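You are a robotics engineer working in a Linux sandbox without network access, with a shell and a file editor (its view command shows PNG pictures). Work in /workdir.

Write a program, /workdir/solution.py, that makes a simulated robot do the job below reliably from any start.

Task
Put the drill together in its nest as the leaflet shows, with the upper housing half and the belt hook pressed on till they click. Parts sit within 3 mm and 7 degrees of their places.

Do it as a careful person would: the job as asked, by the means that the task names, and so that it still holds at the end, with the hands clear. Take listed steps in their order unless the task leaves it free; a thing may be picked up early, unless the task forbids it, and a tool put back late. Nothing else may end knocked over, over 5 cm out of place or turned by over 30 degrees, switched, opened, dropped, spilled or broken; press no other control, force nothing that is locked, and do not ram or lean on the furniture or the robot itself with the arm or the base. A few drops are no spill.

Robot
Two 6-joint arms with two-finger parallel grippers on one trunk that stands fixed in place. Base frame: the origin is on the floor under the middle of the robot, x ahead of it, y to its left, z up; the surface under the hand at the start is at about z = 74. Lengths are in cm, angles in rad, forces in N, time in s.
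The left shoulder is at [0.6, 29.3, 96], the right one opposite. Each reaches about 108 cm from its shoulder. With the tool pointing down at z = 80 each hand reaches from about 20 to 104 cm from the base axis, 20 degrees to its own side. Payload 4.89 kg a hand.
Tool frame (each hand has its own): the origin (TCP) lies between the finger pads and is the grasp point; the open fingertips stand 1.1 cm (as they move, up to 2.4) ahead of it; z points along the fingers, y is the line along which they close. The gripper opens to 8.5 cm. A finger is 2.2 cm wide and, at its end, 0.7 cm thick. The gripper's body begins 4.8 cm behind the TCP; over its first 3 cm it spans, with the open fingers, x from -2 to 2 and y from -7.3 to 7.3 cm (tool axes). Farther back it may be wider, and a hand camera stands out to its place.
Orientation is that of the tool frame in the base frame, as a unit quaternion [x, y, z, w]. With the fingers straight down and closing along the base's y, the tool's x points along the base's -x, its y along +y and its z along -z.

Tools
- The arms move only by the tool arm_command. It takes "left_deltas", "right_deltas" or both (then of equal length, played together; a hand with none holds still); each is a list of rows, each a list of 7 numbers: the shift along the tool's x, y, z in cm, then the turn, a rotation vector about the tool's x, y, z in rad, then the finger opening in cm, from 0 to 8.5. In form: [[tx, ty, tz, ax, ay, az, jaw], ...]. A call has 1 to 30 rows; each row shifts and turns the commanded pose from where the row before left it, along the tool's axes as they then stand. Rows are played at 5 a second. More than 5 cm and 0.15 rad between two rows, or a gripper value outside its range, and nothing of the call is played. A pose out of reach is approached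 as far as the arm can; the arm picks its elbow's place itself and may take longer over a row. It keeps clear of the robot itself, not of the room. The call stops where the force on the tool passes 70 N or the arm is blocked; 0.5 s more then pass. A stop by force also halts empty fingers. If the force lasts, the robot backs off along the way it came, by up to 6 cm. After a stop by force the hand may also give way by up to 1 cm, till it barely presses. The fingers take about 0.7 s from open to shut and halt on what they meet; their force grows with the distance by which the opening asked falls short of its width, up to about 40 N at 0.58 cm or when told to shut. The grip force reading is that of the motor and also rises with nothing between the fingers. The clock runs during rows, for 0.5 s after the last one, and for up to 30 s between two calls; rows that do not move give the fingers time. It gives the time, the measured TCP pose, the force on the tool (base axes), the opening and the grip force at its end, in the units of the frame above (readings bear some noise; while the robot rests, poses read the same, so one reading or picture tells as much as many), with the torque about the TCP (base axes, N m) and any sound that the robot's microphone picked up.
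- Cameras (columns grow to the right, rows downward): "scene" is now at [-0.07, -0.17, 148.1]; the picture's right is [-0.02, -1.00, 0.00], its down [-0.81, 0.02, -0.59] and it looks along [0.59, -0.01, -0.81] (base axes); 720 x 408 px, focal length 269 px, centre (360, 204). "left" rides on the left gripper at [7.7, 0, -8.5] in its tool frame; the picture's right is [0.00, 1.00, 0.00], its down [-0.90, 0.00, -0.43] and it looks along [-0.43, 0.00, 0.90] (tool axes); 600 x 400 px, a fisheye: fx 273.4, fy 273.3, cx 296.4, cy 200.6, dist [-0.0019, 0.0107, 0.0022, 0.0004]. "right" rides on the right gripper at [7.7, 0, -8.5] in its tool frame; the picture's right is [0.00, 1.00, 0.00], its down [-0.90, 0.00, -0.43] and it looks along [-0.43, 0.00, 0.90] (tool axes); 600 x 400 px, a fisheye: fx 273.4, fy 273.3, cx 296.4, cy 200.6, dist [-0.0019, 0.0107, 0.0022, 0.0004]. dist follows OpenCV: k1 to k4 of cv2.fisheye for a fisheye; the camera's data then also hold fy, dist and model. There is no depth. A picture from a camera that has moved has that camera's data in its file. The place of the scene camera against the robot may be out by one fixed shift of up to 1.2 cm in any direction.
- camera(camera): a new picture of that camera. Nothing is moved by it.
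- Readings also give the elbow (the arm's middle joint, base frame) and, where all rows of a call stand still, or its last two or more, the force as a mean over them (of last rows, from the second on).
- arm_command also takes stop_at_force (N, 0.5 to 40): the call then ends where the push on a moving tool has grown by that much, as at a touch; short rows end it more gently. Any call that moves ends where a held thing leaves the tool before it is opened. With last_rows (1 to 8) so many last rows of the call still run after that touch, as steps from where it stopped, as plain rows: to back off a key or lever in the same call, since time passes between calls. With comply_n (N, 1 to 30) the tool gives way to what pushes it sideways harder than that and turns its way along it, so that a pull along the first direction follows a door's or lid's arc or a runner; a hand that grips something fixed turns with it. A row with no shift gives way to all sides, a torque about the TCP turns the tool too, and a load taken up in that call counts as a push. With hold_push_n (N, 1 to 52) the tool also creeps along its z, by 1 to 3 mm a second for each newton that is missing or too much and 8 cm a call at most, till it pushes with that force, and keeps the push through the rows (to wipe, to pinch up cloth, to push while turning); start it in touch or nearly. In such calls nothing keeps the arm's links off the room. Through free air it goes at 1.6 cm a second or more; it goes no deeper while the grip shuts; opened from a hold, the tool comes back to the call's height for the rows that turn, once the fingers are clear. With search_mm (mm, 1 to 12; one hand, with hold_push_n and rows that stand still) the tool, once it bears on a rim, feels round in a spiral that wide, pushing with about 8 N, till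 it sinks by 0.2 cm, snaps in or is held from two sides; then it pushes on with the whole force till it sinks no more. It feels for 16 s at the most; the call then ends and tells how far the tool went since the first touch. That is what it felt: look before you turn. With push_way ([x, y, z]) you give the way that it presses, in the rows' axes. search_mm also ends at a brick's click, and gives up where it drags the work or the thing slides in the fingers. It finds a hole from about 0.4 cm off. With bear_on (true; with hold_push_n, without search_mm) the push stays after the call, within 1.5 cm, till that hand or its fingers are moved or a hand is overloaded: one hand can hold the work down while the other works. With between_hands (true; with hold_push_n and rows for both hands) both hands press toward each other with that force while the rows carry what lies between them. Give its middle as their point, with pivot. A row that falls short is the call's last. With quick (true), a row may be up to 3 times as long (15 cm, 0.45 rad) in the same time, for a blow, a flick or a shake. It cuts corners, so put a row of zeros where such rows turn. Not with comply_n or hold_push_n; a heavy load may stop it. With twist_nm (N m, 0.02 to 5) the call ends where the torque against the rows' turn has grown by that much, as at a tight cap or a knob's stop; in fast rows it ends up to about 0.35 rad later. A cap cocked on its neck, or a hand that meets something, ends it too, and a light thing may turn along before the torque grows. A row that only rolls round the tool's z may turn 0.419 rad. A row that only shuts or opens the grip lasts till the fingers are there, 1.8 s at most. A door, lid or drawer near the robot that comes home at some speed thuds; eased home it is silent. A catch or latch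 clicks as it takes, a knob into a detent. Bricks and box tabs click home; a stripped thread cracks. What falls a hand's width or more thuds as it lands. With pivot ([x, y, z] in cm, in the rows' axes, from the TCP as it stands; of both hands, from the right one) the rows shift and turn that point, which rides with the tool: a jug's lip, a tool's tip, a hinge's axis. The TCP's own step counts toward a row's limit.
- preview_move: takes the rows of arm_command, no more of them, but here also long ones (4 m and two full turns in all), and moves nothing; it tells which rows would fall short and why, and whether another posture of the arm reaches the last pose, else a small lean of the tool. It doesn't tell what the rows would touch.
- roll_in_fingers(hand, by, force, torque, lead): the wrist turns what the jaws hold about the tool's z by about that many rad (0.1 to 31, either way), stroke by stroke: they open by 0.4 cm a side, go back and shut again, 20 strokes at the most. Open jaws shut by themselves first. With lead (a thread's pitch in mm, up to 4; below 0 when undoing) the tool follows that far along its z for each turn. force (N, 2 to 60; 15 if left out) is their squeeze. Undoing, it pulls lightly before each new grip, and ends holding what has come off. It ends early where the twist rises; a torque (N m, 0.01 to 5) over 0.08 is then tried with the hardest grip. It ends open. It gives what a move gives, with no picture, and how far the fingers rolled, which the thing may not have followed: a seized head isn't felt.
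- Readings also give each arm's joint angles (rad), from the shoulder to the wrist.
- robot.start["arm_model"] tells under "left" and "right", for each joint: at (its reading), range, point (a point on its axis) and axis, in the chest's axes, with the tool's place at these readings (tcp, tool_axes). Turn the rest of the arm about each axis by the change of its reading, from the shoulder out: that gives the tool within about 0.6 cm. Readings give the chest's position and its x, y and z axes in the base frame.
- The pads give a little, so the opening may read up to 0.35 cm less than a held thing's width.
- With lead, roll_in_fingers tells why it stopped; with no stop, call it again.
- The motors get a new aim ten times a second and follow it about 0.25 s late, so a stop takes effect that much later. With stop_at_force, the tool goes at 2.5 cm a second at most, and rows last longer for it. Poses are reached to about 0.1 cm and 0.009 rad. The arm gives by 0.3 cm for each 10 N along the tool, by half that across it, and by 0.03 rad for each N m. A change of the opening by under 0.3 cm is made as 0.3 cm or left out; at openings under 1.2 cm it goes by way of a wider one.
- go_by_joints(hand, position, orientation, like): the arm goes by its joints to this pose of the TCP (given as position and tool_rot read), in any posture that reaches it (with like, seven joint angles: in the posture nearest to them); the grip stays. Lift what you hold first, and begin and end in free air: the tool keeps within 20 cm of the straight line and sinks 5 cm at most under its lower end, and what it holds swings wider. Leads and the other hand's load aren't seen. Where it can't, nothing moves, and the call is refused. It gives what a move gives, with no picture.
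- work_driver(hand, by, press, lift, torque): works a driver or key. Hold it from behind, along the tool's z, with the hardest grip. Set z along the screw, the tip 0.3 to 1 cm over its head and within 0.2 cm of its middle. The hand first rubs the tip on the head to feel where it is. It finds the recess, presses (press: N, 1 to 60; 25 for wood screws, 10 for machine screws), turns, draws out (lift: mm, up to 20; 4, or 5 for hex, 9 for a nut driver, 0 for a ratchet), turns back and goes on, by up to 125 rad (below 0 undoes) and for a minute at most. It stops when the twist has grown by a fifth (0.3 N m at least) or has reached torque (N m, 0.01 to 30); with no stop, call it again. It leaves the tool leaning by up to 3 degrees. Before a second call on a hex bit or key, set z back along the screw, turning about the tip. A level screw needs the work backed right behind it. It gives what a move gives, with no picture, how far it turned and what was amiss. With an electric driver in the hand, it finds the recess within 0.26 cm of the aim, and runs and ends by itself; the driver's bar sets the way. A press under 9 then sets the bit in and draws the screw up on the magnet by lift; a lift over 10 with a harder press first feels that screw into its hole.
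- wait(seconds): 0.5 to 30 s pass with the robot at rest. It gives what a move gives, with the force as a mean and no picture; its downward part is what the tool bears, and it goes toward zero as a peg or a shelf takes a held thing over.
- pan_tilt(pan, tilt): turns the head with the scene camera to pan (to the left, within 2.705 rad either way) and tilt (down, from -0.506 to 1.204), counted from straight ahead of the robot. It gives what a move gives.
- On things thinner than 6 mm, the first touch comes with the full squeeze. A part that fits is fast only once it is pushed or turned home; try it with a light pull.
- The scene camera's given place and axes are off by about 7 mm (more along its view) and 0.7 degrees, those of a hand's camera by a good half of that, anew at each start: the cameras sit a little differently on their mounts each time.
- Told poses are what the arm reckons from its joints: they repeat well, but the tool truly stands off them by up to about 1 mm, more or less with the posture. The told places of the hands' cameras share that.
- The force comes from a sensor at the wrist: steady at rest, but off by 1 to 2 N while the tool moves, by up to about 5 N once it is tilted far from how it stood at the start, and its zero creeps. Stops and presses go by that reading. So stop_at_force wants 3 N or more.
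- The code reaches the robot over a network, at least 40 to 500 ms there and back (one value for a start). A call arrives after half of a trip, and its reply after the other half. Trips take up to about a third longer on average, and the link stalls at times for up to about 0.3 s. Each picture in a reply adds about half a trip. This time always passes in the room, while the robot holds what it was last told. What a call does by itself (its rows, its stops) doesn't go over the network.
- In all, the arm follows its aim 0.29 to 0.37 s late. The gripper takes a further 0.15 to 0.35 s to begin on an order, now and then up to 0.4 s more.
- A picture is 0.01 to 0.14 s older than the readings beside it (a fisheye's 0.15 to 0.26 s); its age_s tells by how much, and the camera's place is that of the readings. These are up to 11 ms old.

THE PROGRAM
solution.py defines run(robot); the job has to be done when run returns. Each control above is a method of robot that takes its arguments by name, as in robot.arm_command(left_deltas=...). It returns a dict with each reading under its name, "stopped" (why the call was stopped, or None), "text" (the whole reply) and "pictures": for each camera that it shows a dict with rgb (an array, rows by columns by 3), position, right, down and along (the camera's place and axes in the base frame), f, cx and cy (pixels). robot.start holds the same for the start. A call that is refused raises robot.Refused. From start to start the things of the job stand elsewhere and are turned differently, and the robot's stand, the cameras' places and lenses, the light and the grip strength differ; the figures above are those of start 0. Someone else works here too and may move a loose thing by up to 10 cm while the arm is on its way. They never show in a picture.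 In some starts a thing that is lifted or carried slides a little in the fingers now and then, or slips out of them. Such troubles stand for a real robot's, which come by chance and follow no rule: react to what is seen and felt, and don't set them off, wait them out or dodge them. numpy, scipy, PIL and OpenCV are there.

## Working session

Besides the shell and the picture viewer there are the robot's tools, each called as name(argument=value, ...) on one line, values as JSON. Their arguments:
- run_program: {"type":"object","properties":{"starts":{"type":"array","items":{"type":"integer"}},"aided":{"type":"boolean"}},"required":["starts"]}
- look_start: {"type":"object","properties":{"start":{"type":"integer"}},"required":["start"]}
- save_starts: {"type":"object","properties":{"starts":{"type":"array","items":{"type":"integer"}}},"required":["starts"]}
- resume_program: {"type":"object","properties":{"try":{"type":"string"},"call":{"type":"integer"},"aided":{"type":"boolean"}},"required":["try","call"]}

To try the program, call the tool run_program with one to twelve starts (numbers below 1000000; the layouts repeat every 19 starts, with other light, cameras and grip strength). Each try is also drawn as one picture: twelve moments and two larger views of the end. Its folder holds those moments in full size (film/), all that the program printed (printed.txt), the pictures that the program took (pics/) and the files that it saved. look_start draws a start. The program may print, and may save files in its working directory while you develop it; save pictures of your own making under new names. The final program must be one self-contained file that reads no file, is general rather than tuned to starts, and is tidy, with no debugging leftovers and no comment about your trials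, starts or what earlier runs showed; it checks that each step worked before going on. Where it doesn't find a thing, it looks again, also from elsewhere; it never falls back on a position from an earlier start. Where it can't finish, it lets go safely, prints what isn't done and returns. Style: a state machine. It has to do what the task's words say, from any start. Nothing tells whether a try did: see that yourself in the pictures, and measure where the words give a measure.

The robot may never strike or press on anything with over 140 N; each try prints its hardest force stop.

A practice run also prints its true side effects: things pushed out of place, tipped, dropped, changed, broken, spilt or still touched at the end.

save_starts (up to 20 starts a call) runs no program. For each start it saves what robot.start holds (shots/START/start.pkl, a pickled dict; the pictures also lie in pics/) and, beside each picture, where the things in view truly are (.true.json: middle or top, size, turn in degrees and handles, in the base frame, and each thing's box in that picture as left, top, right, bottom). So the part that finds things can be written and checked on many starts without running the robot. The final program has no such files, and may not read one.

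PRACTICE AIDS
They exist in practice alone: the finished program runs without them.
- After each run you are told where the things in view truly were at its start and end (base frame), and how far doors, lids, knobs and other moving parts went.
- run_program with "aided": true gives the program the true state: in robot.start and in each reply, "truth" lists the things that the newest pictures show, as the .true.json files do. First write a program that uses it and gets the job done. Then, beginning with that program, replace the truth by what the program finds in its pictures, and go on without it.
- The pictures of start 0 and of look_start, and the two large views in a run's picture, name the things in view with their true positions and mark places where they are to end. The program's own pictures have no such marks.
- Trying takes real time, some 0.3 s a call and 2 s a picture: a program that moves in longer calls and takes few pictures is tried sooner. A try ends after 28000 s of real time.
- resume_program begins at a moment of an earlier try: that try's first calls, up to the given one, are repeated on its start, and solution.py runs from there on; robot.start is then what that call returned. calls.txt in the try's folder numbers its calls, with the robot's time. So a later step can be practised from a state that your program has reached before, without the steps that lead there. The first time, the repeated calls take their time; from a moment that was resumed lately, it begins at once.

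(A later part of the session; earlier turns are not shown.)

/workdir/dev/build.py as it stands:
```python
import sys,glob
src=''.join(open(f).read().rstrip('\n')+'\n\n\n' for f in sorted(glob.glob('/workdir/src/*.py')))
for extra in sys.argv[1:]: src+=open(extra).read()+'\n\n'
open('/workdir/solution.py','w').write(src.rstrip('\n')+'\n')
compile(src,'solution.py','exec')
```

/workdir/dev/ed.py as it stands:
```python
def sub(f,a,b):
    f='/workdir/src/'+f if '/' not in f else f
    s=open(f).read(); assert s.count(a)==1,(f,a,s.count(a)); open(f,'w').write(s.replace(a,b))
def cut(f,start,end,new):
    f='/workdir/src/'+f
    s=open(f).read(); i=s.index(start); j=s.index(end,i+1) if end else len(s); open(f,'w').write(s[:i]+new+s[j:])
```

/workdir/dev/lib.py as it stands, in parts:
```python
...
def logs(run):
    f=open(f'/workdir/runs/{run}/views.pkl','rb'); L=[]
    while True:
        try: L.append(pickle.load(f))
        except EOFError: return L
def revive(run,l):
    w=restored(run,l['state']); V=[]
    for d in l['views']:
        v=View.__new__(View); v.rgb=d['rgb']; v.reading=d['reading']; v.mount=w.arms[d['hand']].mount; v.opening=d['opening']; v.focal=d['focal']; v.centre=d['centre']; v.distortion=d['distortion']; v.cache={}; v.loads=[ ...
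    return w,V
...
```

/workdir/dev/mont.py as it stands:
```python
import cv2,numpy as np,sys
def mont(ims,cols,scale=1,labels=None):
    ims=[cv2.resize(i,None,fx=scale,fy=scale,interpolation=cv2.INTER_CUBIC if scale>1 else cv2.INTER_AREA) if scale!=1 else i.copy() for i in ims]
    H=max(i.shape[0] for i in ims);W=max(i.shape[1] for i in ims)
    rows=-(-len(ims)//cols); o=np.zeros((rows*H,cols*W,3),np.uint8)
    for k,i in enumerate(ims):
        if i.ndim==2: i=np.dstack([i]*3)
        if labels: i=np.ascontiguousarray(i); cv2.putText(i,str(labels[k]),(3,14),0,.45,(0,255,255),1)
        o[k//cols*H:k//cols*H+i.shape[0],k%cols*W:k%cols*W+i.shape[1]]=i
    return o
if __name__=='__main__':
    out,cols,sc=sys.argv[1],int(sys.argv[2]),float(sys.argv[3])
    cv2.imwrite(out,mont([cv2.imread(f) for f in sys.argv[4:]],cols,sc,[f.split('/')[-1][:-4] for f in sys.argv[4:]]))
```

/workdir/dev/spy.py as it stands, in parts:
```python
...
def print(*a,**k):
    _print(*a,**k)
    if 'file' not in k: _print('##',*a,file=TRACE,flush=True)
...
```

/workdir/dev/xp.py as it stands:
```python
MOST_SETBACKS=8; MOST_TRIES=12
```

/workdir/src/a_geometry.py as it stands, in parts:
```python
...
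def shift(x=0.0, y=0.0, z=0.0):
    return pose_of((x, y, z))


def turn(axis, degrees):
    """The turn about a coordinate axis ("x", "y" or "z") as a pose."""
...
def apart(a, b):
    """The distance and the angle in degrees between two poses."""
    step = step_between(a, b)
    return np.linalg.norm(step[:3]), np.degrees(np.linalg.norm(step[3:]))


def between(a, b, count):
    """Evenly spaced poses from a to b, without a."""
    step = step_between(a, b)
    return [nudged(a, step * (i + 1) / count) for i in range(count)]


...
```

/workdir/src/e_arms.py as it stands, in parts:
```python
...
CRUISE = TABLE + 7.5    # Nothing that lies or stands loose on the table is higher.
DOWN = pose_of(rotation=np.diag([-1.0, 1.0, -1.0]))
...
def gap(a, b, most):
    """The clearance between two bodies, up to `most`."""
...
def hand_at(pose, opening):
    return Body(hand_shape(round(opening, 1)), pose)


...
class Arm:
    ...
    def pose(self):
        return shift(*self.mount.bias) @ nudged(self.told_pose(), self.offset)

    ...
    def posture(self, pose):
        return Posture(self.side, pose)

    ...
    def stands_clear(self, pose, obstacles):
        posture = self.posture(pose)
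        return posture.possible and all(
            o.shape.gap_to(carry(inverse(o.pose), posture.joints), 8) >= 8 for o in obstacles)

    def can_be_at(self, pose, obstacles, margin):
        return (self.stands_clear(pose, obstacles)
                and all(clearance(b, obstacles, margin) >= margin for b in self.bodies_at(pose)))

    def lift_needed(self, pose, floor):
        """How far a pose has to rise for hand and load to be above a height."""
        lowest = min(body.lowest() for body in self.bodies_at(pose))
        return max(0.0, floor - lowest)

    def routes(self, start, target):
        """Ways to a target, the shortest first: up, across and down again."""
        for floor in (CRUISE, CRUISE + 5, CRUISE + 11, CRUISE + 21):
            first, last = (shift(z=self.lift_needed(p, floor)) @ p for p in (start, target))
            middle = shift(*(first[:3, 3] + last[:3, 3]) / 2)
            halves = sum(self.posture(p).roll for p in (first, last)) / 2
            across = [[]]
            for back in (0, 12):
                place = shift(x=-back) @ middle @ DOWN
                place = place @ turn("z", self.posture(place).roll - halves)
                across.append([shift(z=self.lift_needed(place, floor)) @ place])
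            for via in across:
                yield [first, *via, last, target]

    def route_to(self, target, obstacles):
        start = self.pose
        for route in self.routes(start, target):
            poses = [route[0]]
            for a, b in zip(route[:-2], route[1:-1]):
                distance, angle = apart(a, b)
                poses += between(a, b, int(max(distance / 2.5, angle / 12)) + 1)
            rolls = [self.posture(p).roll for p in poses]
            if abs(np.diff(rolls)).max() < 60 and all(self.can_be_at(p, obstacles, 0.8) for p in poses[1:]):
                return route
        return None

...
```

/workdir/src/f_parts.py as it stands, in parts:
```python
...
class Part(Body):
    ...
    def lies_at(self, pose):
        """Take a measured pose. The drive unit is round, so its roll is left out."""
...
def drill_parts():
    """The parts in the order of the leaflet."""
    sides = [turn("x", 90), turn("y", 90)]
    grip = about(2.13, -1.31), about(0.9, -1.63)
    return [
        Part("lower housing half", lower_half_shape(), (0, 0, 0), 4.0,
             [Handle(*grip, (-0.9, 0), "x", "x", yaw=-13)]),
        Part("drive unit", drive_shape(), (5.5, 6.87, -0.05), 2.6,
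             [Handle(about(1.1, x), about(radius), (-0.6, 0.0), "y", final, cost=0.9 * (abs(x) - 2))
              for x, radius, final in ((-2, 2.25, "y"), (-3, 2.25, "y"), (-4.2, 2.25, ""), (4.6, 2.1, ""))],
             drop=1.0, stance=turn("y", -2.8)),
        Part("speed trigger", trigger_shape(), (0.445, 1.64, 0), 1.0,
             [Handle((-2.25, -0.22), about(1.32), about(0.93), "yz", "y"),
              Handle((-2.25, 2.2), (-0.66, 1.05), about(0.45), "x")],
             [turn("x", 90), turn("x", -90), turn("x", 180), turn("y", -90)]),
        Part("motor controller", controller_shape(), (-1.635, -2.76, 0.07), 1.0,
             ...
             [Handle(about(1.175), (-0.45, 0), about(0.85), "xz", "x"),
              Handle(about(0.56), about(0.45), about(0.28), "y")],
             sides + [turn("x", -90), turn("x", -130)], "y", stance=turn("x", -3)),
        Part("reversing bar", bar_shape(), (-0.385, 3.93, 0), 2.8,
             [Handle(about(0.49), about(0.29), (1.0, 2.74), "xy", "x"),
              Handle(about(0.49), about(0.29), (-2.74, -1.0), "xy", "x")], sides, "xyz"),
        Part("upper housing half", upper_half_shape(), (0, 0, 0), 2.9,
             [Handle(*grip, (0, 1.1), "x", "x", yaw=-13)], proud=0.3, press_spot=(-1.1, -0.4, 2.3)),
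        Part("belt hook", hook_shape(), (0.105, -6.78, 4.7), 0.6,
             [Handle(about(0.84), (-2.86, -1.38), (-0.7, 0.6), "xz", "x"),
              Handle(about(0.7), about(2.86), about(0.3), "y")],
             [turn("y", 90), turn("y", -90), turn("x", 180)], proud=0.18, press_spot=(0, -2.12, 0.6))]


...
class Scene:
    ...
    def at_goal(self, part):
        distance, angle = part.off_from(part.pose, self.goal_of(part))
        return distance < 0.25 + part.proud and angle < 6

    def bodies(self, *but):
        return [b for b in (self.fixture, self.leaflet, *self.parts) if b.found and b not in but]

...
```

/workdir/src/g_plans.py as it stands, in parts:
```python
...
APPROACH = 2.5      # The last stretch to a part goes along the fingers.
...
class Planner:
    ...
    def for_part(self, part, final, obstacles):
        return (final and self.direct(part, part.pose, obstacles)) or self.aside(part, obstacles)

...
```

```bash
cd /workdir; dev/tr.sh 029 180
```

```text
029_start27
 63 in hand drive moved=[-0.02  0.01  0.06] turned=[-0.   0.1 -0.1] quality=0.63 | e-t[-0.24  0.06 -0.07] t0
 77 seat drive off=[-0.17  0.01 -0.01] angle=0.34 q=0.57 q2=0.57 | e-t[-0.11  0.18 -0.06] t4
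   STOP 91 stopped in row 5 (left hand): the held thing left the tool
## TAKE: the speed trigger did not come up
## TAKE: the fingers did not close on the motor controller
207 measure motor quality=-0.16 share=1.00 | e-t[1.24 2.24 0.81] t0
356 seat drive off=[-0.17 -0.03 -0.06] angle=0.14 q=0.55 q2=0.55 | e-t[-0.08  0.19 -0.11] t4
378 pressed upper left=0.03 clicked=True
405 pressed belt left=-0.34 clicked=True
## The drill is put together.
029_start29
 18 survey gear quality=0.89 merits=[4.18] | e-t[ 0.42  0.11 -0.04] t0
 18 survey motor quality=0.51 merits=[6.95 1.24] | e-t[-0.04  0.04 -0.01] t0
192 relook lamp distance=0.00 angle=0.01 quality=-0.44 share=1.00 | e-t[-1.18  7.99  0.06] t0
## TAKE: the right arm has no free way
276 touch gear left=0.22 stopped=True force=[0.3 0.9 0.8]
347 pressed upper left=0.06 clicked=True
376 pressed belt left=0.01 clicked=True
## The drill is put together.
029_start39
 24 survey motor quality=0.49 merits=[6.33 0.32] | e-t[-0.08 -0.02 -0.01] t0
107 measure motor quality=0.54 share=1.00 | e-t[-0.1  -0.06  0.01] t0
122 in hand drive moved=[ 0.    0.   -0.01] turned=[0.  0.1 0.1] quality=0.53 | e-t[-0.1   0.22  0.01] t0
135 seat drive off=[-0.23  0.    0.04] angle=0.30 q=0.56 q2=0.56 | e-t[-0.09  0.14  0.09] t11
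209 in hand termina moved=[ 0.1   0.   -0.04] turned=[ 0. -0. -0.] quality=0.56 | e-t[ 0.07 -0.04  0.28] t179
212 touch termina left=0.33 stopped=True force=[-0.3  1.1 -3.2]
320 touch gear left=0.23 stopped=True force=[-0.8 -0.5  2.8]
358 seat drive off=[-0.23  0.01 -0.1 ] angle=0.14 q=0.60 q2=0.60 | e-t[-0.04  0.22 -0.05] t11
362 seat drive off=[-0.22 -0.   -0.11] angle=0.41 q=0.54 q2=0.54 | e-t[-0.05  0.17 -0.05] t11
362 seat termina off=[-0.05 -0.26 -0.06] angle=13.66 q=0.48 q2=0.67 | e-t[-0.35  0.08 -0.06] t180
366 seat lamp off=[-0.03  0.02 -0.04] angle=0.68 q=0.35 q2=0.35 | e-t[-0.06  0.06 -0.04] t0
389 pressed upper left=0.04 clicked=True
421 pressed belt left=-0.03 clicked=True
## The drill is put together.
029_start40
 18 survey motor quality=0.56 merits=[7.67 3.85] | e-t[-0.18  0.09 -0.32] t12
 33 in hand drive moved=[-0.02  0.01  0.02] turned=[-0.  -0.2 -0.1] quality=0.51 | e-t[-0.23  0.01 -0.12] t3
 92 in hand drive moved=[-0.   -0.01  0.  ] turned=[0.  0.  0.1] quality=0.52 | e-t[-0.01  0.26  0.09] t11
325 seat lamp off=[ 0.    0.02 -0.04] angle=0.93 q=0.30 q2=0.30 | e-t[-0.05 -0.03 -0.04] t0
349 pressed upper left=0.00 clicked=True
379 touch belt left=0.38 stopped=True force=[1.1 0.1 1. ]
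380 pressed belt left=0.01 clicked=True
## The drill is put together.
029_start41
 18 survey drive quality=0.43 merits=[25.81 11.69] | e-t[ 0.25 -0.21 -0.41] t3
 18 survey termina quality=0.92 merits=[9.98] | e-t[-0.27 -0.25  0.37] t0
 18 survey lamp quality=0.53 merits=[1.84 0.34] | e-t[ 0.13 -0.03  0.03] t0
 22 measure drive quality=0.55 share=1.00 | e-t[ 0.01 -0.24 -0.08] t3
 32 in hand drive moved=[-0.02  0.    0.16] turned=[0.  1.1 0. ] quality=0.49 | e-t[ 0.06 -0.29 -0.25] t3
 86 in hand drive moved=[-0.02 -0.    0.33] turned=[-0.   3.6 -0. ] quality=0.57 | e-t[0.09 0.04 0.03] t4
## TAKE: the fingers did not close on the speed trigger
115 measure speed quality=0.30 share=1.00 | e-t[ 0.01 -0.61  0.46] t0
   STOP 138 stopped in row 7 (left hand): the held thing left the tool
## PUT_IN: the left arm did not arrive: stopped in row 7 (left hand): the held thing left the tool
252 touch termina left=0.74 stopped=True force=[ 0.1 -0.2 -0.2]
253 search termina off=[-0.08 -0.29  0.02] 
343 seat drive off=[-0.18 -0.05  0.04] angle=0.27 q=0.58 q2=0.58 | e-t[0.   0.17 0.08] t12
343 seat lamp off=[0.   0.06 0.04] angle=0.36 q=0.35 q2=0.35 | e-t[ 0.08 -0.08  0.04] t0
   STOP 355 stopped in row 4 (left hand): the held thing left the tool
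## TAKE: the upper housing half did not come up
392 touch upper left=0.20 stopped=True force=[ 0.   0.4 -0.2]
394 pressed upper left=0.04 clicked=True
450 pressed belt left=-0.01 clicked=True
458 seat belt off=[-0.19  0.02  0.  ] angle=0.61 q=0.53 q2=0.53 | e-t[ 0.03 -0.06 -0.05] t0
## The drill is put together.
```

```bash
cd /workdir; sed -n '/^ *9[0-9] choose speed/,/^1[5-9][0-9] seat speed/p' runs/029_start41/trace.txt | cut -c1-170 | head -40; echo; awk '$1>=180 && $1<=225 || /##/ && NR>30 && NR<75' runs/029_start27/trace.txt | cut -c1-170; echo;  awk '$1>=185 && $1<=215 || /TAKE/' runs/029_start29/trace.txt | cut -c1-170
```

```text
 97 choose speed
101 measure speed quality=0.93 share=1.00 | e-t[ 0.06 -0.1   0.06] t0
103 relook speed distance=0.02 angle=0.03 quality=1.03 share=1.00 | e-t[ 0.08 -0.1   0.06] t0
107 grasp speed miss=[ 0.   -0.03  0.03] width=1.73 want=2.64 force=0.20
## TAKE: the fingers did not close on the speed trigger
110 choose speed
115 measure speed quality=0.30 share=1.00 | e-t[ 0.01 -0.61  0.46] t0
115 choose speed
125 measure speed quality=0.93 share=1.00 | e-t[ 0.07 -0.02  0.05] t0
125 choose speed
129 measure speed quality=0.94 share=1.00 | e-t[ 0.05 -0.02  0.06] t0
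131 relook speed distance=0.02 angle=0.25 quality=1.01 share=1.00 | e-t[ 0.05 -0.04  0.06] t0
135 grasp speed miss=[-0.    0.01  0.05] width=2.68 want=2.64 force=35.60
   STOP 138 stopped in row 7 (left hand): the held thing left the tool; the commanded pose is now the measured one
## PUT_IN: the left arm did not arrive: stopped in row 7 (left hand): the held thing left the tool; the commanded pose is now the measured one
141 choose speed
150 measure speed quality=0.73 share=1.00 | e-t[ 0.01 -0.12  0.04] t90
150 choose speed
154 measure speed quality=0.73 share=1.00 | e-t[-0.01 -0.1   0.04] t90
156 relook speed distance=0.05 angle=0.20 quality=0.59 share=1.00 | e-t[-0.03 -0.15  0.04] t90
164 grasp speed miss=[-0.02 -0.02 -0.  ] width=2.68 want=2.64 force=35.10
168 in hand speed moved=[0.03 0.   0.03] turned=[ 0.  0. -0.] quality=0.48 | e-t[ 0.03 -0.1   0.04] t0
169 entry speed miss=[ 0.04  0.01 -0.01]
170 touch speed left=0.04 stopped=True force=[ 0.9  0.2 -0.2]
174 choose speed
178 measure speed quality=0.91 share=1.00 | e-t[ 0.01 -0.02  0.06] t0
180 relook speed distance=0.07 angle=0.65 quality=0.98 share=1.00 | e-t[ 0.05 -0.08  0.06] t0
185 grasp speed miss=[-0.02 -0.02  0.07] width=2.68 want=2.64 force=36.40
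189 in hand speed moved=[0.   0.   0.01] turned=[ 0. -0. -0.] quality=0.60 | e-t[ 0.04 -0.03  0.02] t0
189 base lower moved=[0.01 0.07 0.  ] | e-t[-0.03  0.05 -0.07] t0
193 entry speed miss=[-0.05  0.04  0.02]
194 touch speed left=0.02 stopped=True force=[-0.2  0.2  0.7]
202 seat speed off=[-0.03 -0.04  0.11] angle=1.22 q=0.68 q2=0.68 | e-t[ 0.01 -0.1   0.13] t0
## speed trigger: in place
202 choose motor
206 measure motor quality=0.82 share=1.00 | e-t[-0.01 -0.07 -0.01] t0
208 relook motor distance=0.06 angle=0.05 quality=0.92 share=1.00 | e-t[ 0.05 -0.08 -0.01] t0
212 grasp motor miss=[ 0.   -0.01 -0.01] width=1.99 want=2.00 force=32.10
216 in hand motor moved=[-0.   -0.   -0.02] turned=[ 0.  0. -0.] quality=0.74 | e-t[ 0.12 -0.05 -0.  ] t0
216 base lower moved=[ 0.05 -0.02  0.  ] | e-t[ 0.03 -0.02 -0.07] t0

## drive unit: in place
## TAKE: the speed trigger did not come up
180 touch speed left=0.10 stopped=True force=[ 1.9 -0.3  0.8]
188 seat speed off=[-0.04 -0.04  0.02] angle=1.57 q=0.73 q2=0.73 | e-t[-0.11  0.    0.04] t0
## speed trigger: in place
188 choose motor
192 measure motor quality=0.85 share=1.00 | e-t[-0.05  0.06 -0.  ] t0
194 relook motor distance=0.03 angle=0.05 quality=0.90 share=1.00 | e-t[-0.08  0.06 -0.  ] t0
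199 grasp motor miss=[ 0.01  0.01 -0.05] width=1.08 want=2.00 force=0.20
## TAKE: the fingers did not close on the motor controller
202 choose motor
207 measure motor quality=-0.16 share=1.00 | e-t[1.24 2.24 0.81] t0
207 choose motor
216 measure motor quality=0.84 share=1.00 | e-t[-0.06  0.01 -0.02] t0
216 choose motor
221 measure motor quality=0.87 share=1.00 | e-t[-0.04  0.05  0.  ] t0
223 relook motor distance=0.02 angle=0.10 quality=0.92 share=1.00 | e-t[-0.04  0.03  0.  ] t0

185 seat termina off=[-0.01 -0.03  0.04] angle=0.59 q=0.81 q2=0.81 | e-t[-0.08  0.1   0.04] t0
185 choose lamp
190 measure lamp quality=0.91 share=0.83 | e-t[-0.08  0.09  0.06] t0
192 relook lamp distance=0.00 angle=0.01 quality=-0.44 share=1.00 | e-t[-1.18  7.99  0.06] t0
192 choose lamp
201 measure lamp quality=0.86 share=1.00 | e-t[0.06 0.1  0.02] t0
201 choose lamp
205 measure lamp quality=0.88 share=1.00 | e-t[0.06 0.11 0.03] t0
## TAKE: the right arm has no free way
208 choose lamp
212 measure lamp quality=0.88 share=1.00 | e-t[0.06 0.1  0.02] t0
214 relook lamp distance=0.01 angle=0.23 quality=0.93 share=1.00 | e-t[0.05 0.11 0.02] t0
```

```bash
cd /workdir && cat > dev/t37.py <<'E'
import glob,re,numpy as np,sys
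np.set_printoptions(precision=2,suppress=True)
D={};T={}
for f in sorted(glob.glob(f'/workdir/runs/{sys.argv[1]}*/trace.txt')):
    for l in open(f):
        m=re.match(r' *\d+ seat (\w+) off=\[(.*?)\] angle=(\S+) q=(\S+) q2=(\S+)',l)
        if m and float(m[3])<4: D.setdefault(m[1],[]).append(np.r_[np.array(m[2].split(),float),float(m[3]),float(m[4])])
        m=re.match(r' *\d+ touch (\w+) left=(\S+)',l)
        if m: T.setdefault(m[1],[]).append(float(m[2]))
for k,v in D.items():
    v=np.array(v); print(k,len(v),'median',np.median(v,0),'sd',v.std(0),'max',np.linalg.norm(v[:,:3],axis=1).max().round(2),'touch',np.percentile(T.get(k,[0]),[10,50,90]))
E
python dev/t37.py '02[5-9]'
```

```text
lower 14 median [-0.01  0.02  0.04  0.46  0.85] sd [0.04 0.04 0.03 0.2  0.02] max 0.16 touch [-0.06  0.01  0.06]
drive 31 median [-0.07 -0.02 -0.02  0.28  0.58] sd [0.08 0.02 0.04 0.26 0.04] max 0.25 touch [-0.37 -0.27 -0.09]
speed 30 median [-0.03 -0.01  0.03  1.17  0.71] sd [0.03 0.03 0.06 0.51 0.04] max 0.26 touch [0.   0.05 0.11]
motor 30 median [-0.01  0.    0.03  0.58  0.72] sd [0.03 0.03 0.07 0.29 0.04] max 0.16 touch [0.02 0.06 0.14]
termina 30 median [ 0.01 -0.01 -0.01  0.62  0.74] sd [0.04 0.04 0.05 0.65 0.09] max 0.15 touch [-0.08  0.01  0.41]
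lamp 30 median [ 0.    0.01 -0.01  0.67  0.5 ] sd [0.04 0.03 0.05 0.28 0.1 ] max 0.14 touch [-0.03  0.04  0.09]
gear 29 median [-0.02 -0.02  0.    0.41  0.49] sd [0.04 0.04 0.04 0.17 0.1 ] max 0.12 touch [-0.07  0.07  0.19]
reversi 29 median [ 0.   -0.03 -0.05  0.79  0.56] sd [0.03 0.03 0.03 0.33 0.05] max 0.13 touch [-0.12 -0.05  0.07]
upper 14 median [0.01 0.03 0.09 0.3  0.67] sd [0.04 0.05 0.05 0.23 0.03] max 0.15 touch [0.08 0.15 0.2 ]
belt 15 median [-0.07  0.01  0.06  0.44  0.58] sd [0.05 0.06 0.07 0.46 0.03] max 0.19 touch [0.1  0.17 0.37]
```

```bash
cd /workdir && python - <<'E'
import sys; sys.path.insert(0,'dev')
from ed import *
sub('f_parts.py','(5.5, 6.87, -0.05)','(5.45, 6.86, -0.05)')
sub('f_parts.py','(0.105, -6.78, 4.7)','(0.04, -6.79, 4.7)')
sub('f_parts.py','distance < 0.25 + part.proud','distance < 0.29 + part.proud')
E
cd dev; export OMP_NUM_THREADS=1 OPENBLAS_NUM_THREADS=1; cat > t38.py <<'E'
from lib import *
run='029_start29'
l=[l for l in logs(run) if l['n']==205][0]
w,V=revive(run,l); sc=w.scene; part=w.part; part.lies_at(l['pose'])
plan=w.planner.for_part(part,True,sc.bodies(part)); arm=plan.arm
print(arm.name,plan.final,part.pose[:3,3],'views by',[d['hand'] for d in l['views']],[a.pose[:3,3] for a in w.arms])
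before = part.pose @ plan.grip.pose @ shift(z=-APPROACH); target=shift(z=arm.lift_needed(before, CRUISE)) @ before
print(target,vars(arm.posture(target)),arm.pose,vars(arm.posture(arm.pose)))
obstacles=sc.bodies()
for route in arm.routes(arm.pose,target):
    poses=[route[0]]
    for a,b in zip(route[:-2],route[1:-1]):
        d,an=apart(a,b); poses+=between(a,b,int(max(d/2.5,an/12))+1)
    print(''.join('.' if arm.can_be_at(p,obstacles,.8) else 'p' if not arm.posture(p).possible else 's' if not arm.stands_clear(p,obstacles) else 'c' for p in poses),[int(arm.posture(p).roll) for p in poses[::3]],[int(arm.posture(p).bend) for p in poses[::3]])
print([(o.name,gap(hand_at(target,8.5),o,3),gap(hand_at(target,plan.opening),o,3)) for o in obstacles])
E
python t38.py
```

```text
right True [91.46 -9.49 74.93] views by [1, 1] [array([ 34.9 ,  57.95, 102.81]), array([ 82.65, -11.42,  82.83])]
[[-0.98 -0.18  0.01 90.72]
 [-0.18  0.98  0.   -9.62]
 [-0.01 -0.   -1.   82.63]
 [ 0.    0.    0.    1.  ]] {'pan': np.float64(12.437717116567885), 'bend': np.float64(21.809309745274255), 'roll': np.float64(-1.960167860830285), 'joints': array([[ 90.52,  -9.64, 106.83],
       [ 80.75, -11.79, 106.75],
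       [ 83.49, -24.19, 106.75]]), 'possible': np.True_} [[ -0.    -1.     0.    82.65]
 [ -1.     0.     0.   -11.42]
 [ -0.    -0.    -1.    82.83]
 [  0.     0.     0.     1.  ]] {'pan': np.float64(12.412091038049718), 'bend': np.float64(55.73492138749541), 'roll': np.float64(77.46164337069385), 'joints': array([[ 82.61, -11.42, 107.03],
       [ 72.85, -13.57, 107.01],
       [ 75.58, -25.97, 107.01]]), 'possible': np.True_}
..ccc... [77, 43, 9] [55, 44, 29]
..ccc.... [77, 47, 17] [55, 45, 33]
........cc.. [77, 47, 26, 9] [55, 69, 63, 43]
.......p [77, 43, 9] [53, 41, 24]
........p [77, 47, 17] [53, 42, 28]
...........p [77, 47, 26, 9] [53, 67, 60, 39]
......pp [77, 43, 9] [47, 34, 11]
.......pp [77, 47, 17] [47, 36, 19]
...........p [77, 47, 26, 9] [47, 63, 56, 33]
...ppppp [77, 43, 9] [33, 10, 0]
...pppppp [77, 47, 17] [33, 14, 0]
.........ppp [77, 47, 26, 9] [33, 52, 44, 6]
[('nest', 3, 3), ('leaflet', 3, 3), ('lower housing half', 3, 3), ('drive unit', 3, 3), ('speed trigger', 3, 3), ('motor controller', 3, 3), ('terminal block', 3, 3), ('lamp module', 3, 3), ('gear selector', 3, 3), ('reversing bar', 3, 3), ('upper housing half', 3, 3), ('belt hook', 3, 3)]
```

```bash
cd /workdir && python - <<'E'
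import sys; sys.path.insert(0,'dev')
from ed import *
cut('e_arms.py','    def routes(self, start, target):','    def route_to(','''    def raised(self, pose, floor):
        """A pose raised above a floor, or as far towards it as the arm reaches."""
        lifts = np.linspace(self.lift_needed(pose, floor), self.lift_needed(pose, CRUISE), 8)
        poses = [shift(z=lift) @ pose for lift in lifts]
        return next((p for p in poses if self.posture(p).possible), poses[-1])

    def routes(self, start, target):
        """Ways to a target, the shortest first: up, across and down again."""
        for floor in (CRUISE, CRUISE + 5, CRUISE + 11, CRUISE + 21):
            first, last = self.raised(start, floor), self.raised(target, floor)
            yield [first, last, target]
            middle = shift(*(first[:3, 3] + last[:3, 3]) / 2)
            rolls = [self.posture(p).roll for p in (first, last)]
            for back, roll in itertools.product((0, 12), (np.mean(rolls), *rolls)):
                place = shift(x=-back) @ middle @ DOWN
                place = place @ turn("z", self.posture(place).roll - roll)
                yield [first, self.raised(place, floor), last, target]

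''')
E
cd dev; export OMP_NUM_THREADS=1 OPENBLAS_NUM_THREADS=1; python t38.py | grep '^[.cps]' | head -20; cd ..; python dev/build.py dev/spy.py dev/xp.py
```

```text
..ccc... [77, 43, 9] [55, 44, 29]
..ccc.... [77, 47, 17] [55, 45, 33]
...cc..... [77, 66, 32, -1] [55, 39, 31, 21]
...c...... [77, 43, 9, -1] [55, 50, 43, 21]
........cc.. [77, 47, 26, 9] [55, 69, 63, 43]
........cc.. [77, 77, 54, 20] [55, 69, 63, 43]
..........cc... [77, 43, 9, -1, -1] [55, 64, 71, 63, 43]
........ [77, 43, 9] [53, 41, 25]
......... [77, 47, 17] [53, 42, 29]
.......... [77, 66, 32, -1] [53, 35, 28, 17]
.......... [77, 43, 9, -1] [53, 47, 40, 17]
............ [77, 47, 26, 9] [53, 67, 61, 40]
............ [77, 77, 54, 20] [53, 67, 61, 40]
............... [77, 43, 9, -1, -1] [53, 61, 69, 61, 40]
........ [77, 43, 9] [47, 38, 25]
......... [77, 47, 17] [47, 36, 26]
.......... [77, 66, 32, -1] [47, 30, 25, 17]
............ [77, 43, 9, -1] [47, 41, 34, 26]
............. [77, 47, 27, 13, -1] [47, 63, 59, 44, 17]
............. [77, 77, 57, 27, -1] [47, 63, 59, 44, 17]
```

run_program(starts=[33,35,74,37,38,58,22,42], aided=true)

```text
start 33: the simulator could not run this start; take another

start 35: the simulator could not run this start; take another

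start 74: the simulator could not run this start; take another

start 37: the simulator could not run this start; take another

start 38: the simulator could not run this start; take another

start 58: the simulator could not run this start; take another

start 22: the program ran to its end; ended at 989 s after 352 calls; force stops 0; side effects: none; picture: runs/030_start22/film.png
truly, at the start (base frame, cm): lower housing half middle [74.4, 28.0, 76.3], turned -90.0 degrees; drive unit middle [71.3, -6.3, 77.3], turned 88.0 degrees; speed trigger middle [55.1, -0.4, 74.9], turned -175.0 degrees; motor controller middle [53.7, -14.5, 74.9], turned -100.0 degrees; terminal block middle [86.9, -8.6, 75.4], turned -138.0 degrees; lamp module middle [85.4, -18.5, 75.5], turned 64.0 degrees; gear selector middle [64.3, -12.0, 75.5], turned -174.0 degrees; reversing bar middle [66.5, -33.5, 77.4], turned -90.0 degrees; upper housing half middle [71.2, 52.8, 76.3], turned -75.0 degrees; belt hook middle [88.6, 13.3, 74.7], turned -20.0 degrees
truly, at the end (base frame, cm): lower housing half middle [75.0, 8.8, 77.1], turned -90.0 degrees; drive unit middle [81.8, 3.4, 78.8], turned -90.0 degrees; speed trigger middle [76.7, 8.4, 78.8], turned -89.0 degrees; terminal block middle [66.3, 9.4, 78.8], turned -90.0 degrees; reversing bar middle [79.0, 9.2, 78.8], turned -90.0 degrees; upper housing half middle [74.9, 8.8, 81.1], turned -90.0 degrees; belt hook middle [68.2, 8.8, 83.5], turned -90.0 degrees
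lower housing half: in place
drive unit: in place
speed trigger: in place
motor controller: in place
terminal block: in place
lamp module: in place
gear selector: in place
reversing bar: in place
upper housing half: in place
belt hook: in place
The drill is put together.

start 42: the simulator could not run this start; take another
```

```bash
cd /workdir; dev/tr.sh 030 180
```

```text
030_start22
 18 survey drive quality=0.51 merits=[30.22] | e-t[-0.01 -0.16 -0.11] t3
 18 survey lamp quality=0.52 merits=[1.73 0.48] | e-t[0.09 0.09 0.04] t0
 61 in hand drive moved=[ 0.   -0.    0.01] turned=[ 0.  -0.9  0. ] quality=0.48 | e-t[0.03 0.27 0.09] t0
169 measure lamp quality=0.54 share=1.00 | e-t[0.05 0.04 0.04] t0
256 seat termina off=[-0.06 -0.32 -0.04] angle=13.10 q=0.49 q2=0.74 | e-t[-0.31  0.06 -0.04] t0
260 seat lamp off=[ 0.01  0.   -0.  ] angle=0.86 q=0.35 q2=0.35 | e-t[ 0.04  0.11 -0.  ] t0
287 pressed upper left=-0.05 clicked=True
343 pressed belt left=-0.07 clicked=True
## The drill is put together.
030_start33
 18 survey motor quality=0.51 merits=[6.48 2.56] | e-t[-0.03 -0.05  0.04] t16
 18 survey lamp quality=0.52 merits=[1.43 0.09] | e-t[ 0.04 -0.01  0.03] t0
 36 in hand speed moved=[ 0.   -0.   -0.15] turned=[-0. -0.  0.] quality=0.64 | e-t[ 0.06 -0.05  0.09] t0
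 51 relook drive distance=0.03 angle=0.44 quality=0.55 share=0.95 | e-t[-0.11 -0.06 -0.01] t6
 59 in hand drive moved=[ 0.01 -0.    0.16] turned=[0.  0.1 0.1] quality=0.62 | e-t[-0.06 -0.01 -0.15] t6
118 in hand drive moved=[-0.01  0.    0.23] turned=[ 0.   0.5 -0.1] quality=0.59 | e-t[-0.07 -0.11 -0.11] t11
030_start35
 18 survey speed quality=0.69 merits=[8.68 0.48] | e-t[-0.01  0.08 -0.34] t11
   STOP 55 stopped in row 4 (right hand): the held thing left the tool
## TAKE: the terminal block did not come up
135 in hand drive moved=[ 0.01  0.   -0.  ] turned=[ 0.  -1.4  0. ] quality=0.50 | e-t[-0.03  0.3  -0.04] t0
030_start37
 62 in hand drive moved=[-0.02  0.02  0.06] turned=[-0.  -0.3 -0. ] quality=0.51 | e-t[ 0.23  0.14 -0.02] t13
 64 in hand drive moved=[ 0.01  0.   -0.02] turned=[-0.  -1.4  0.3] quality=0.56 | e-t[-0.02  0.32 -0.  ] t13
 88 in hand speed moved=[0.   0.   0.02] turned=[ 0.  0. -0.] quality=0.51 | e-t[-0.01  0.14 -0.23] t4
030_start38
 18 survey gear quality=0.74 merits=[3.1] | e-t[ 0.34 -0.01 -0.05] t0
030_start42
 18 survey motor quality=0.40 merits=[4.85] | e-t[-0.09  0.04 -0.03] t0
107 in hand drive moved=[ 0.01  0.02 -0.01] turned=[-0.  -0.3  0.1] quality=0.56 | e-t[ 0.24  0.03 -0.05] t5
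109 in hand drive moved=[ 0.01 -0.   -0.03] turned=[-0.  -1.9  0.1] quality=0.50 | e-t[-0.03  0.3  -0.07] t0
030_start58
 18 survey motor quality=0.47 merits=[6.02 1.38] | e-t[-0.1  0.1 -0. ] t0
102 measure motor quality=0.52 share=1.00 | e-t[-0.04  0.15  0.01] t0
117 in hand drive moved=[ 0.   -0.   -0.06] turned=[ 0.  -0.9  0. ] quality=0.56 | e-t[-0.02  0.33  0.09] t1
030_start74
 65 in hand drive moved=[ 0.   -0.    0.01] turned=[ 0.  -1.8  0.1] quality=0.53 | e-t[-0.13  0.22 -0.01] t0
```

```bash
cd /workdir && for d in runs/030_*; do echo "$d: $(ls $d | grep -v state_ | tr '\n' ' ') | $(stat -c %y $d/trace.txt | cut -c12-19) first $(stat -c %y $(ls -tr $d/state_* | head -1) | cut -c12-19)"; tail -2 $d/trace.txt | cut -c1-150; done; for d in runs/029_*; do echo "$d $(stat -c %y $(ls -tr $d/state_* | head -1) | cut -c12-19) $(stat -c %y $d/trace.txt | cut -c12-19)"; done; free -m; df -h /workdir /tmp; du -sh runs; ps aux --sort=-%mem | head -8 | cut -c1-200
```

```text
runs/030_start22: calls.txt film film.png pics printed.txt solution.py trace.txt views.pkl  | 18:52:44 first 18:04:34
## The drill is put together.
PROF survey=[8, 37, 18, 8] inspect=[67, 127, 50, 22] take=[17, 164, 108, 14] put_in=[115, 468, 107, 11] check=[137, 91, 40, 20] look_inside=[2, 18, 8,
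runs/030_start33: pics printed.txt solution.py trace.txt views.pkl  | 18:23:41 first 18:04:31
## drive unit: in place
130 choose speed
runs/030_start35: pics printed.txt solution.py trace.txt views.pkl  | 18:46:12 first 18:04:17
135 in hand drive moved=[ 0.01  0.   -0.  ] turned=[ 0.  -1.4  0. ] quality=0.50 | e-t[-0.03  0.3  -0.04] t0
135 base lower moved=[-0.   -0.04 -0.  ] | e-t[-0.05  0.1  -0.07] t0
runs/030_start37: pics printed.txt solution.py trace.txt views.pkl  | 18:46:12 first 18:05:18
144 in hand termina moved=[ 0.    0.   -0.07] turned=[-0. -0.  0.] quality=0.44 | e-t[ 0.01 -0.01  0.03] t1
144 base lower moved=[-0.01 -0.01 -0.  ] | e-t[-0.09  0.03 -0.07] t0
runs/030_start38: pics printed.txt solution.py trace.txt views.pkl  | 18:46:11 first 18:05:09
133 choose motor
137 measure motor quality=0.87 share=1.00 | e-t[ 0.12  0.02 -0.  ] t0
runs/030_start42: pics printed.txt solution.py trace.txt views.pkl  | 18:10:13 first 18:05:27
## drive unit: in place
120 choose speed
runs/030_start58: pics printed.txt solution.py trace.txt views.pkl  | 18:10:13 first 18:04:42
## speed trigger: in place
155 choose motor
runs/030_start74: pics printed.txt solution.py trace.txt views.pkl  | 18:46:12 first 18:05:22
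140 measure termina quality=0.79 share=1.00 | e-t[-0.05  0.01 -0.02] t0
140 measure reversi quality=0.75 share=0.87 | e-t[-0.1   0.02 -0.05] t0
runs/029_start27 17:43:13 17:56:15
runs/029_start29 17:43:19 17:55:45
runs/029_start39 17:43:37 17:55:52
runs/029_start40 17:43:10 17:54:40
runs/029_start41 17:43:38 17:57:32
               total        used        free      shared  buff/cache   available
Mem:            3984         366        3513          13         330        3618
Swap:              0           0           0
Filesystem      Size  Used Avail Use% Mounted on
/dev/vda        252G  4.6G   77G   6% /
/dev/vda        252G  4.6G   77G   6% /
3.1G	runs
USER       PID %CPU %MEM    VSZ   RSS TTY      STAT START   TIME COMMAND
root         1  0.3  0.3  66060 13840 ?        S<Ll 10:47   1:44 /process_api --firecracker-init --addr 0.0.0.0:2024 --max-ws-buffer-size 32768 --block-local-connections --log-vsock-port 5002 --contro
agent     7650  0.0  0.1   7112  4228 ?        R    18:53   0:00 ps aux --sort=-%mem
agent      444  0.0  0.0   6024  3508 ?        Ss   10:47   0:00 bash /dev/fd/3
agent     7652  0.0  0.0   7696  3328 ?        S    18:53   0:00 cut -c1-200
agent     7479  0.0  0.0   6024  3248 ?        S    18:53   0:00 bash /dev/fd/3
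agent     7651  0.0  0.0   7696  3244 ?        S    18:53   0:00 head -8
```

```bash
cd /workdir && sed -n 185,250p src/d_search.py; sed -n 211,330p src/a_geometry.py; sed -n 1,20p src/a_geometry.py
```

```text
def coarseness(shape):
    return 0.17 + 0.03 * np.linalg.norm(shape.high - shape.low)


def locate(shape, guesses, backdrops, others, freedom):
    """The best match of a shape near the guessed poses. freedom tells how far its
    height and lean may be from the guesses."""
    middles = carry(guesses, shape.middle[None])[:, 0]
    place = middles.mean(0)
    radius = np.linalg.norm(shape.high - shape.low) / 2
    reach = radius + np.linalg.norm(middles - place, axis=1).max() + 0.5
    evidence = [Evidence(b, shape, place, reach) for b in backdrops]
    weights = unit([e.scale for e in evidence]) ** 2

    def merits(poses, blur):
        return np.concatenate([
            sum(w * merit(shape, e.roughly(poses[i:i + 1500], blur)) for w, e in zip(weights, evidence))
            for i in range(0, len(poses), 1500)])

    random = np.random.default_rng(0)
    blur, poses = coarseness(shape), guesses
    for count in (16, 8, 4):
        poses = best_distinct(shape, poses, merits(poses, blur), count, 2.5 * blur)
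        spread = np.minimum(freedom, 1.2 * blur * np.repeat([1, 1.2 / radius], 3))
        for _ in range(3):
            steps = random.normal(size=(len(poses), 36, 6)) * spread
            tried = merits(nudged_all(np.repeat(poses, 36, 0), steps.reshape(-1, 6)), blur)
            best = np.argsort(-tried.reshape(-1, 36), axis=1)[:, :5, None]
            poses = nudged_all(poses, np.take_along_axis(steps, best, 1).mean(1))
            poses[:, 2, 3] += (TABLE - 0.1 - carry(poses, shape.corners)[..., 2].min(1)).clip(0)
        blur /= 2
    matches = []
    for pose in best_distinct(shape, poses, merits(poses, blur), 3, 4 * blur):
        body = Body(shape, pose)
        first = np.clip(3 * blur * max(e.scale for e in evidence), 3, 12)
        fit([b.view for b in backdrops], [body], [np.minimum(freedom, leeway(4 * blur, 4 * blur, 6, 6))],
            np.geomspace(first, 1.5, 6), others)
        matches.append(Match(body.pose, evidence))
    return max(matches, key=lambda match: match.merit)


def likely_places(shape, backdrops, plane, count):
    """Where on a plane over the bench the colours and edges of a shape gather."""
    size = np.sort(shape.high - shape.low)[1:].prod() ** 0.5
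    cell = 0.25 + size / 30
    grid = carry(plane, np.stack(np.meshgrid(*(np.arange(*span, cell) for span in BENCH), [0]), -1)[:, :, 0])
    total, weight = 0.0, 1e-6
    for backdrop in backdrops:
        view = backdrop.view
        signs = np.max([backdrop.hints(c) for c in shape.colours], axis=0).clip(0)
        signs += backdrop.busy
        pixels, distances = view.pixels(grid), np.linalg.norm(grid - view.eye, axis=2)
        shown = view.sample(backdrop.ranges * backdrop.plain, pixels, cv2.INTER_NEAREST) > distances - 0.5
        total += view.sample(cv2.GaussianBlur(signs, (0, 0), 1), pixels) * shown / distances ** 3
        weight += shown / distances ** 3
    near, far = (cv2.GaussianBlur(total / weight, (0, 0), share * size / cell) for share in (0.3, 0.8))
    signs = np.float32(near - far)
    peaks = np.argwhere(signs == grown(signs, int(0.5 * size / cell) + 1))
    return [grid[i, j] for i, j in peaks[np.argsort(-signs[tuple(peaks.T)])[:count]]]

    def depths(self, points):
        """How far each point is outside each solid (below 0: inside)."""
        flat = self.planes.reshape(-1, 4)
        heights = points @ flat[:, :3].T + flat[:, 3]
        return heights.reshape(len(points), *self.planes.shape[:2]).max(2)

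    def gap_to(self, points, most):
        """How near the nearest of the points is, up to `most`."""
        near = points[((points > self.low - most) & (points < self.high + most)).all(1)]
        return min(self.depths(near).min(), most) if len(near) else most

    def _sample_edges(self, lines, spacing):
        edges = [(*e, i) for i, s in enumerate(self.solids) if s.shown for e in s.edges]
        edges += [(*e, -1) for e in lines]
        starts, ends, first, second, smooth, owner = map(np.array, zip(*edges))
        self.segments = np.stack([starts, ends], 1)
        lengths = np.linalg.norm(ends - starts, axis=1)
        counts = np.round(lengths / spacing).astype(int).clip(1)
        index = np.repeat(np.arange(len(edges)), counts)
        share = np.concatenate([(np.arange(n) + 0.5) / n for n in counts])
        points = starts[index] + share[:, None] * (ends - starts)[index]
        bare = self.depths(points + 0.02 * unit(first + second)[index]).min(1) > 0
        keep = (bare | (owner[index] < 0)) & (lengths[index] > 0.12)
        self.index, self.share, self.points = index[keep], share[keep], points[keep]
        self.tangents = unit(ends - starts)[self.index]
        self.first, self.second = first[self.index], second[self.index]
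        self.smooth, self.owner = smooth[self.index], owner[self.index]

    def _sample_surface(self, patch):
        rows = []
        for solid in self.solids:
            for face, normal in zip(solid.faces, solid.normals):
                sides = np.roll(face, -1, 0) - face
                along = unit(sides[np.linalg.norm(sides, axis=1).argmax()])
                axes = np.array([along, np.cross(normal, along)])
                flat = (face - face[0]) @ axes.T
                low, size = flat.min(0), np.ptp(flat, axis=0)
                counts = np.round(size / patch).astype(int).clip(1)
                cells = np.indices(counts).reshape(2, -1).T + 0.5
                points = face[0] + (low + cells * size / counts) @ axes
                within = (points @ solid.normals.T - solid.offsets).max(1) < 0.01
                rows += [(*p, *normal, size.prod() / counts.prod(),
                          self.colours.index(solid.colour)) for p in points[within]]
        rows = np.array(rows)
        rows = rows[self.depths(rows[:, :3] + 0.005 * rows[:, 3:6]).min(1) > 0]
        self.skin, self.skin_normals = rows[:, :3], rows[:, 3:6]
        self.skin_areas, self.skin_colours = rows[:, 6], rows[:, 7].astype(int)

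    def _trace_faces(self):
        outlines, self.face_planes, self.face_colours = [], [], []
        for solid in self.solids:
            for face, normal, offset in zip(solid.faces, solid.normals, solid.offsets):
                outlines.append(np.vstack([
                    np.linspace(a, b, int(np.linalg.norm(b - a) / 1.5) + 1, endpoint=False)
                    for a, b in zip(face, np.roll(face, -1, 0))]))
                self.face_planes.append(np.r_[normal, -offset])
                self.face_colours.append(solid.colour)
        self.face_points, self.face_planes = np.vstack(outlines), np.array(self.face_planes)
        self.face_starts = np.cumsum([0] + [len(o) for o in outlines])

    def hides(self, points, eye, margin=0.0):
        """Which points a solid hides from the eye, all in the shape's frame."""
        if not len(points):
            return np.zeros(0, bool)
        flat = self.planes.reshape(-1, 4).astype(np.float32)
        near = points.astype(np.float32) @ flat[:, :3].T + (flat[:, 3] + 0.015 - margin)
        far = np.float32(eye) @ flat[:, :3].T + (flat[:, 3] + 0.015 - margin)
        slope = near - far
        crossing = near / np.where(abs(slope) < 1e-6, 1e-6, slope)
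        size = (len(points), *self.planes.shape[:2])
        enter = np.where(near > 0, np.where(far > 0, 2, crossing), 0).reshape(size).max(2)
        leave = np.where(far > 0, crossing, 1).reshape(size).min(2)
        return (enter < leave).any(1)

    def edges_seen(self, eye):
        """The indices of the edge points that show from the eye."""
        sight = unit(eye - self.points)
        a, b = (sight * self.first).sum(1), (sight * self.second).sum(1)
        seen = np.flatnonzero(np.where(self.smooth, a * b < 0, np.maximum(a, b) > 0.03))
        solid = self.owner[seen] >= 0
        hidden = np.zeros(len(seen), bool)
        hidden[solid] = self.hides(self.points[seen[solid]], eye)
        hidden[~solid] = self.hides(self.points[seen[~solid]], eye, -0.12)
        return seen[~hidden]

    def skin_seen(self, eye):
        """The surface points that show from the eye: indices and apparent areas."""
        facing = (unit(eye - self.skin) * self.skin_normals).sum(1)
        seen = np.flatnonzero(facing > 0.1)
        seen = seen[~self.hides(self.skin[seen] + 0.01 * self.skin_normals[seen], eye)]
        return seen, facing[seen] * self.skin_areas[seen]


    def marks(self, eye, count=None):
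        """Rows of point, weight and colour for what shows from the eye: the surface
        points, the edge points, and points a little further along those edges."""
        skin, areas = self.skin_seen(eye)
        edges = self.edges_seen(eye)
        lengths = self.spacing * np.linalg.norm(
            np.cross(self.tangents[edges], unit(eye - self.points[edges])), axis=1)
        if count:
            (skin, areas), (edges, lengths) = (
                (index[np.searchsorted(np.cumsum(weights), (np.arange(count) + 0.5) / count * weights.sum())],
                 np.full(count, weights.sum() / count)) if len(index) else (np.zeros(count, int), np.zeros(count))
                for index, weights in ((skin, areas), (edges, lengths)))
        return [np.float32(rows) for rows in (
            np.c_[self.skin[skin], areas, self.skin_colours[skin]], np.c_[self.points[edges], lengths],
            self.points[edges] + 0.05 * self.tangents[edges])]

    @functools.lru_cache(maxsize=None)
    def marks_towards(self, direction):
        count = 48 if self.radius < 5 else 128
        return self.marks(self.middle + unit(direction) * (15 + 1.5 * self.radius), count)
import enum
import functools
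import itertools

import cv2
import numpy as np
from scipy.spatial.transform import Rotation

# ----------------------------------------------------------------------------
# Geometry. Lengths are in cm; a pose is a 4 x 4 matrix.
# ----------------------------------------------------------------------------

UP = np.array([0.0, 0.0, 1.0])
TABLE = 74.0


def unit(v):
    v = np.asarray(v, float)
    return v / (np.linalg.norm(v, axis=-1, keepdims=True) + 1e-12)
```

```bash
cd /workdir && python dev/build.py dev/spy.py dev/xp.py; rm -rf runs/030_start{33,35,37,38,42,58,74}/pics
```

```text
(no output)
```

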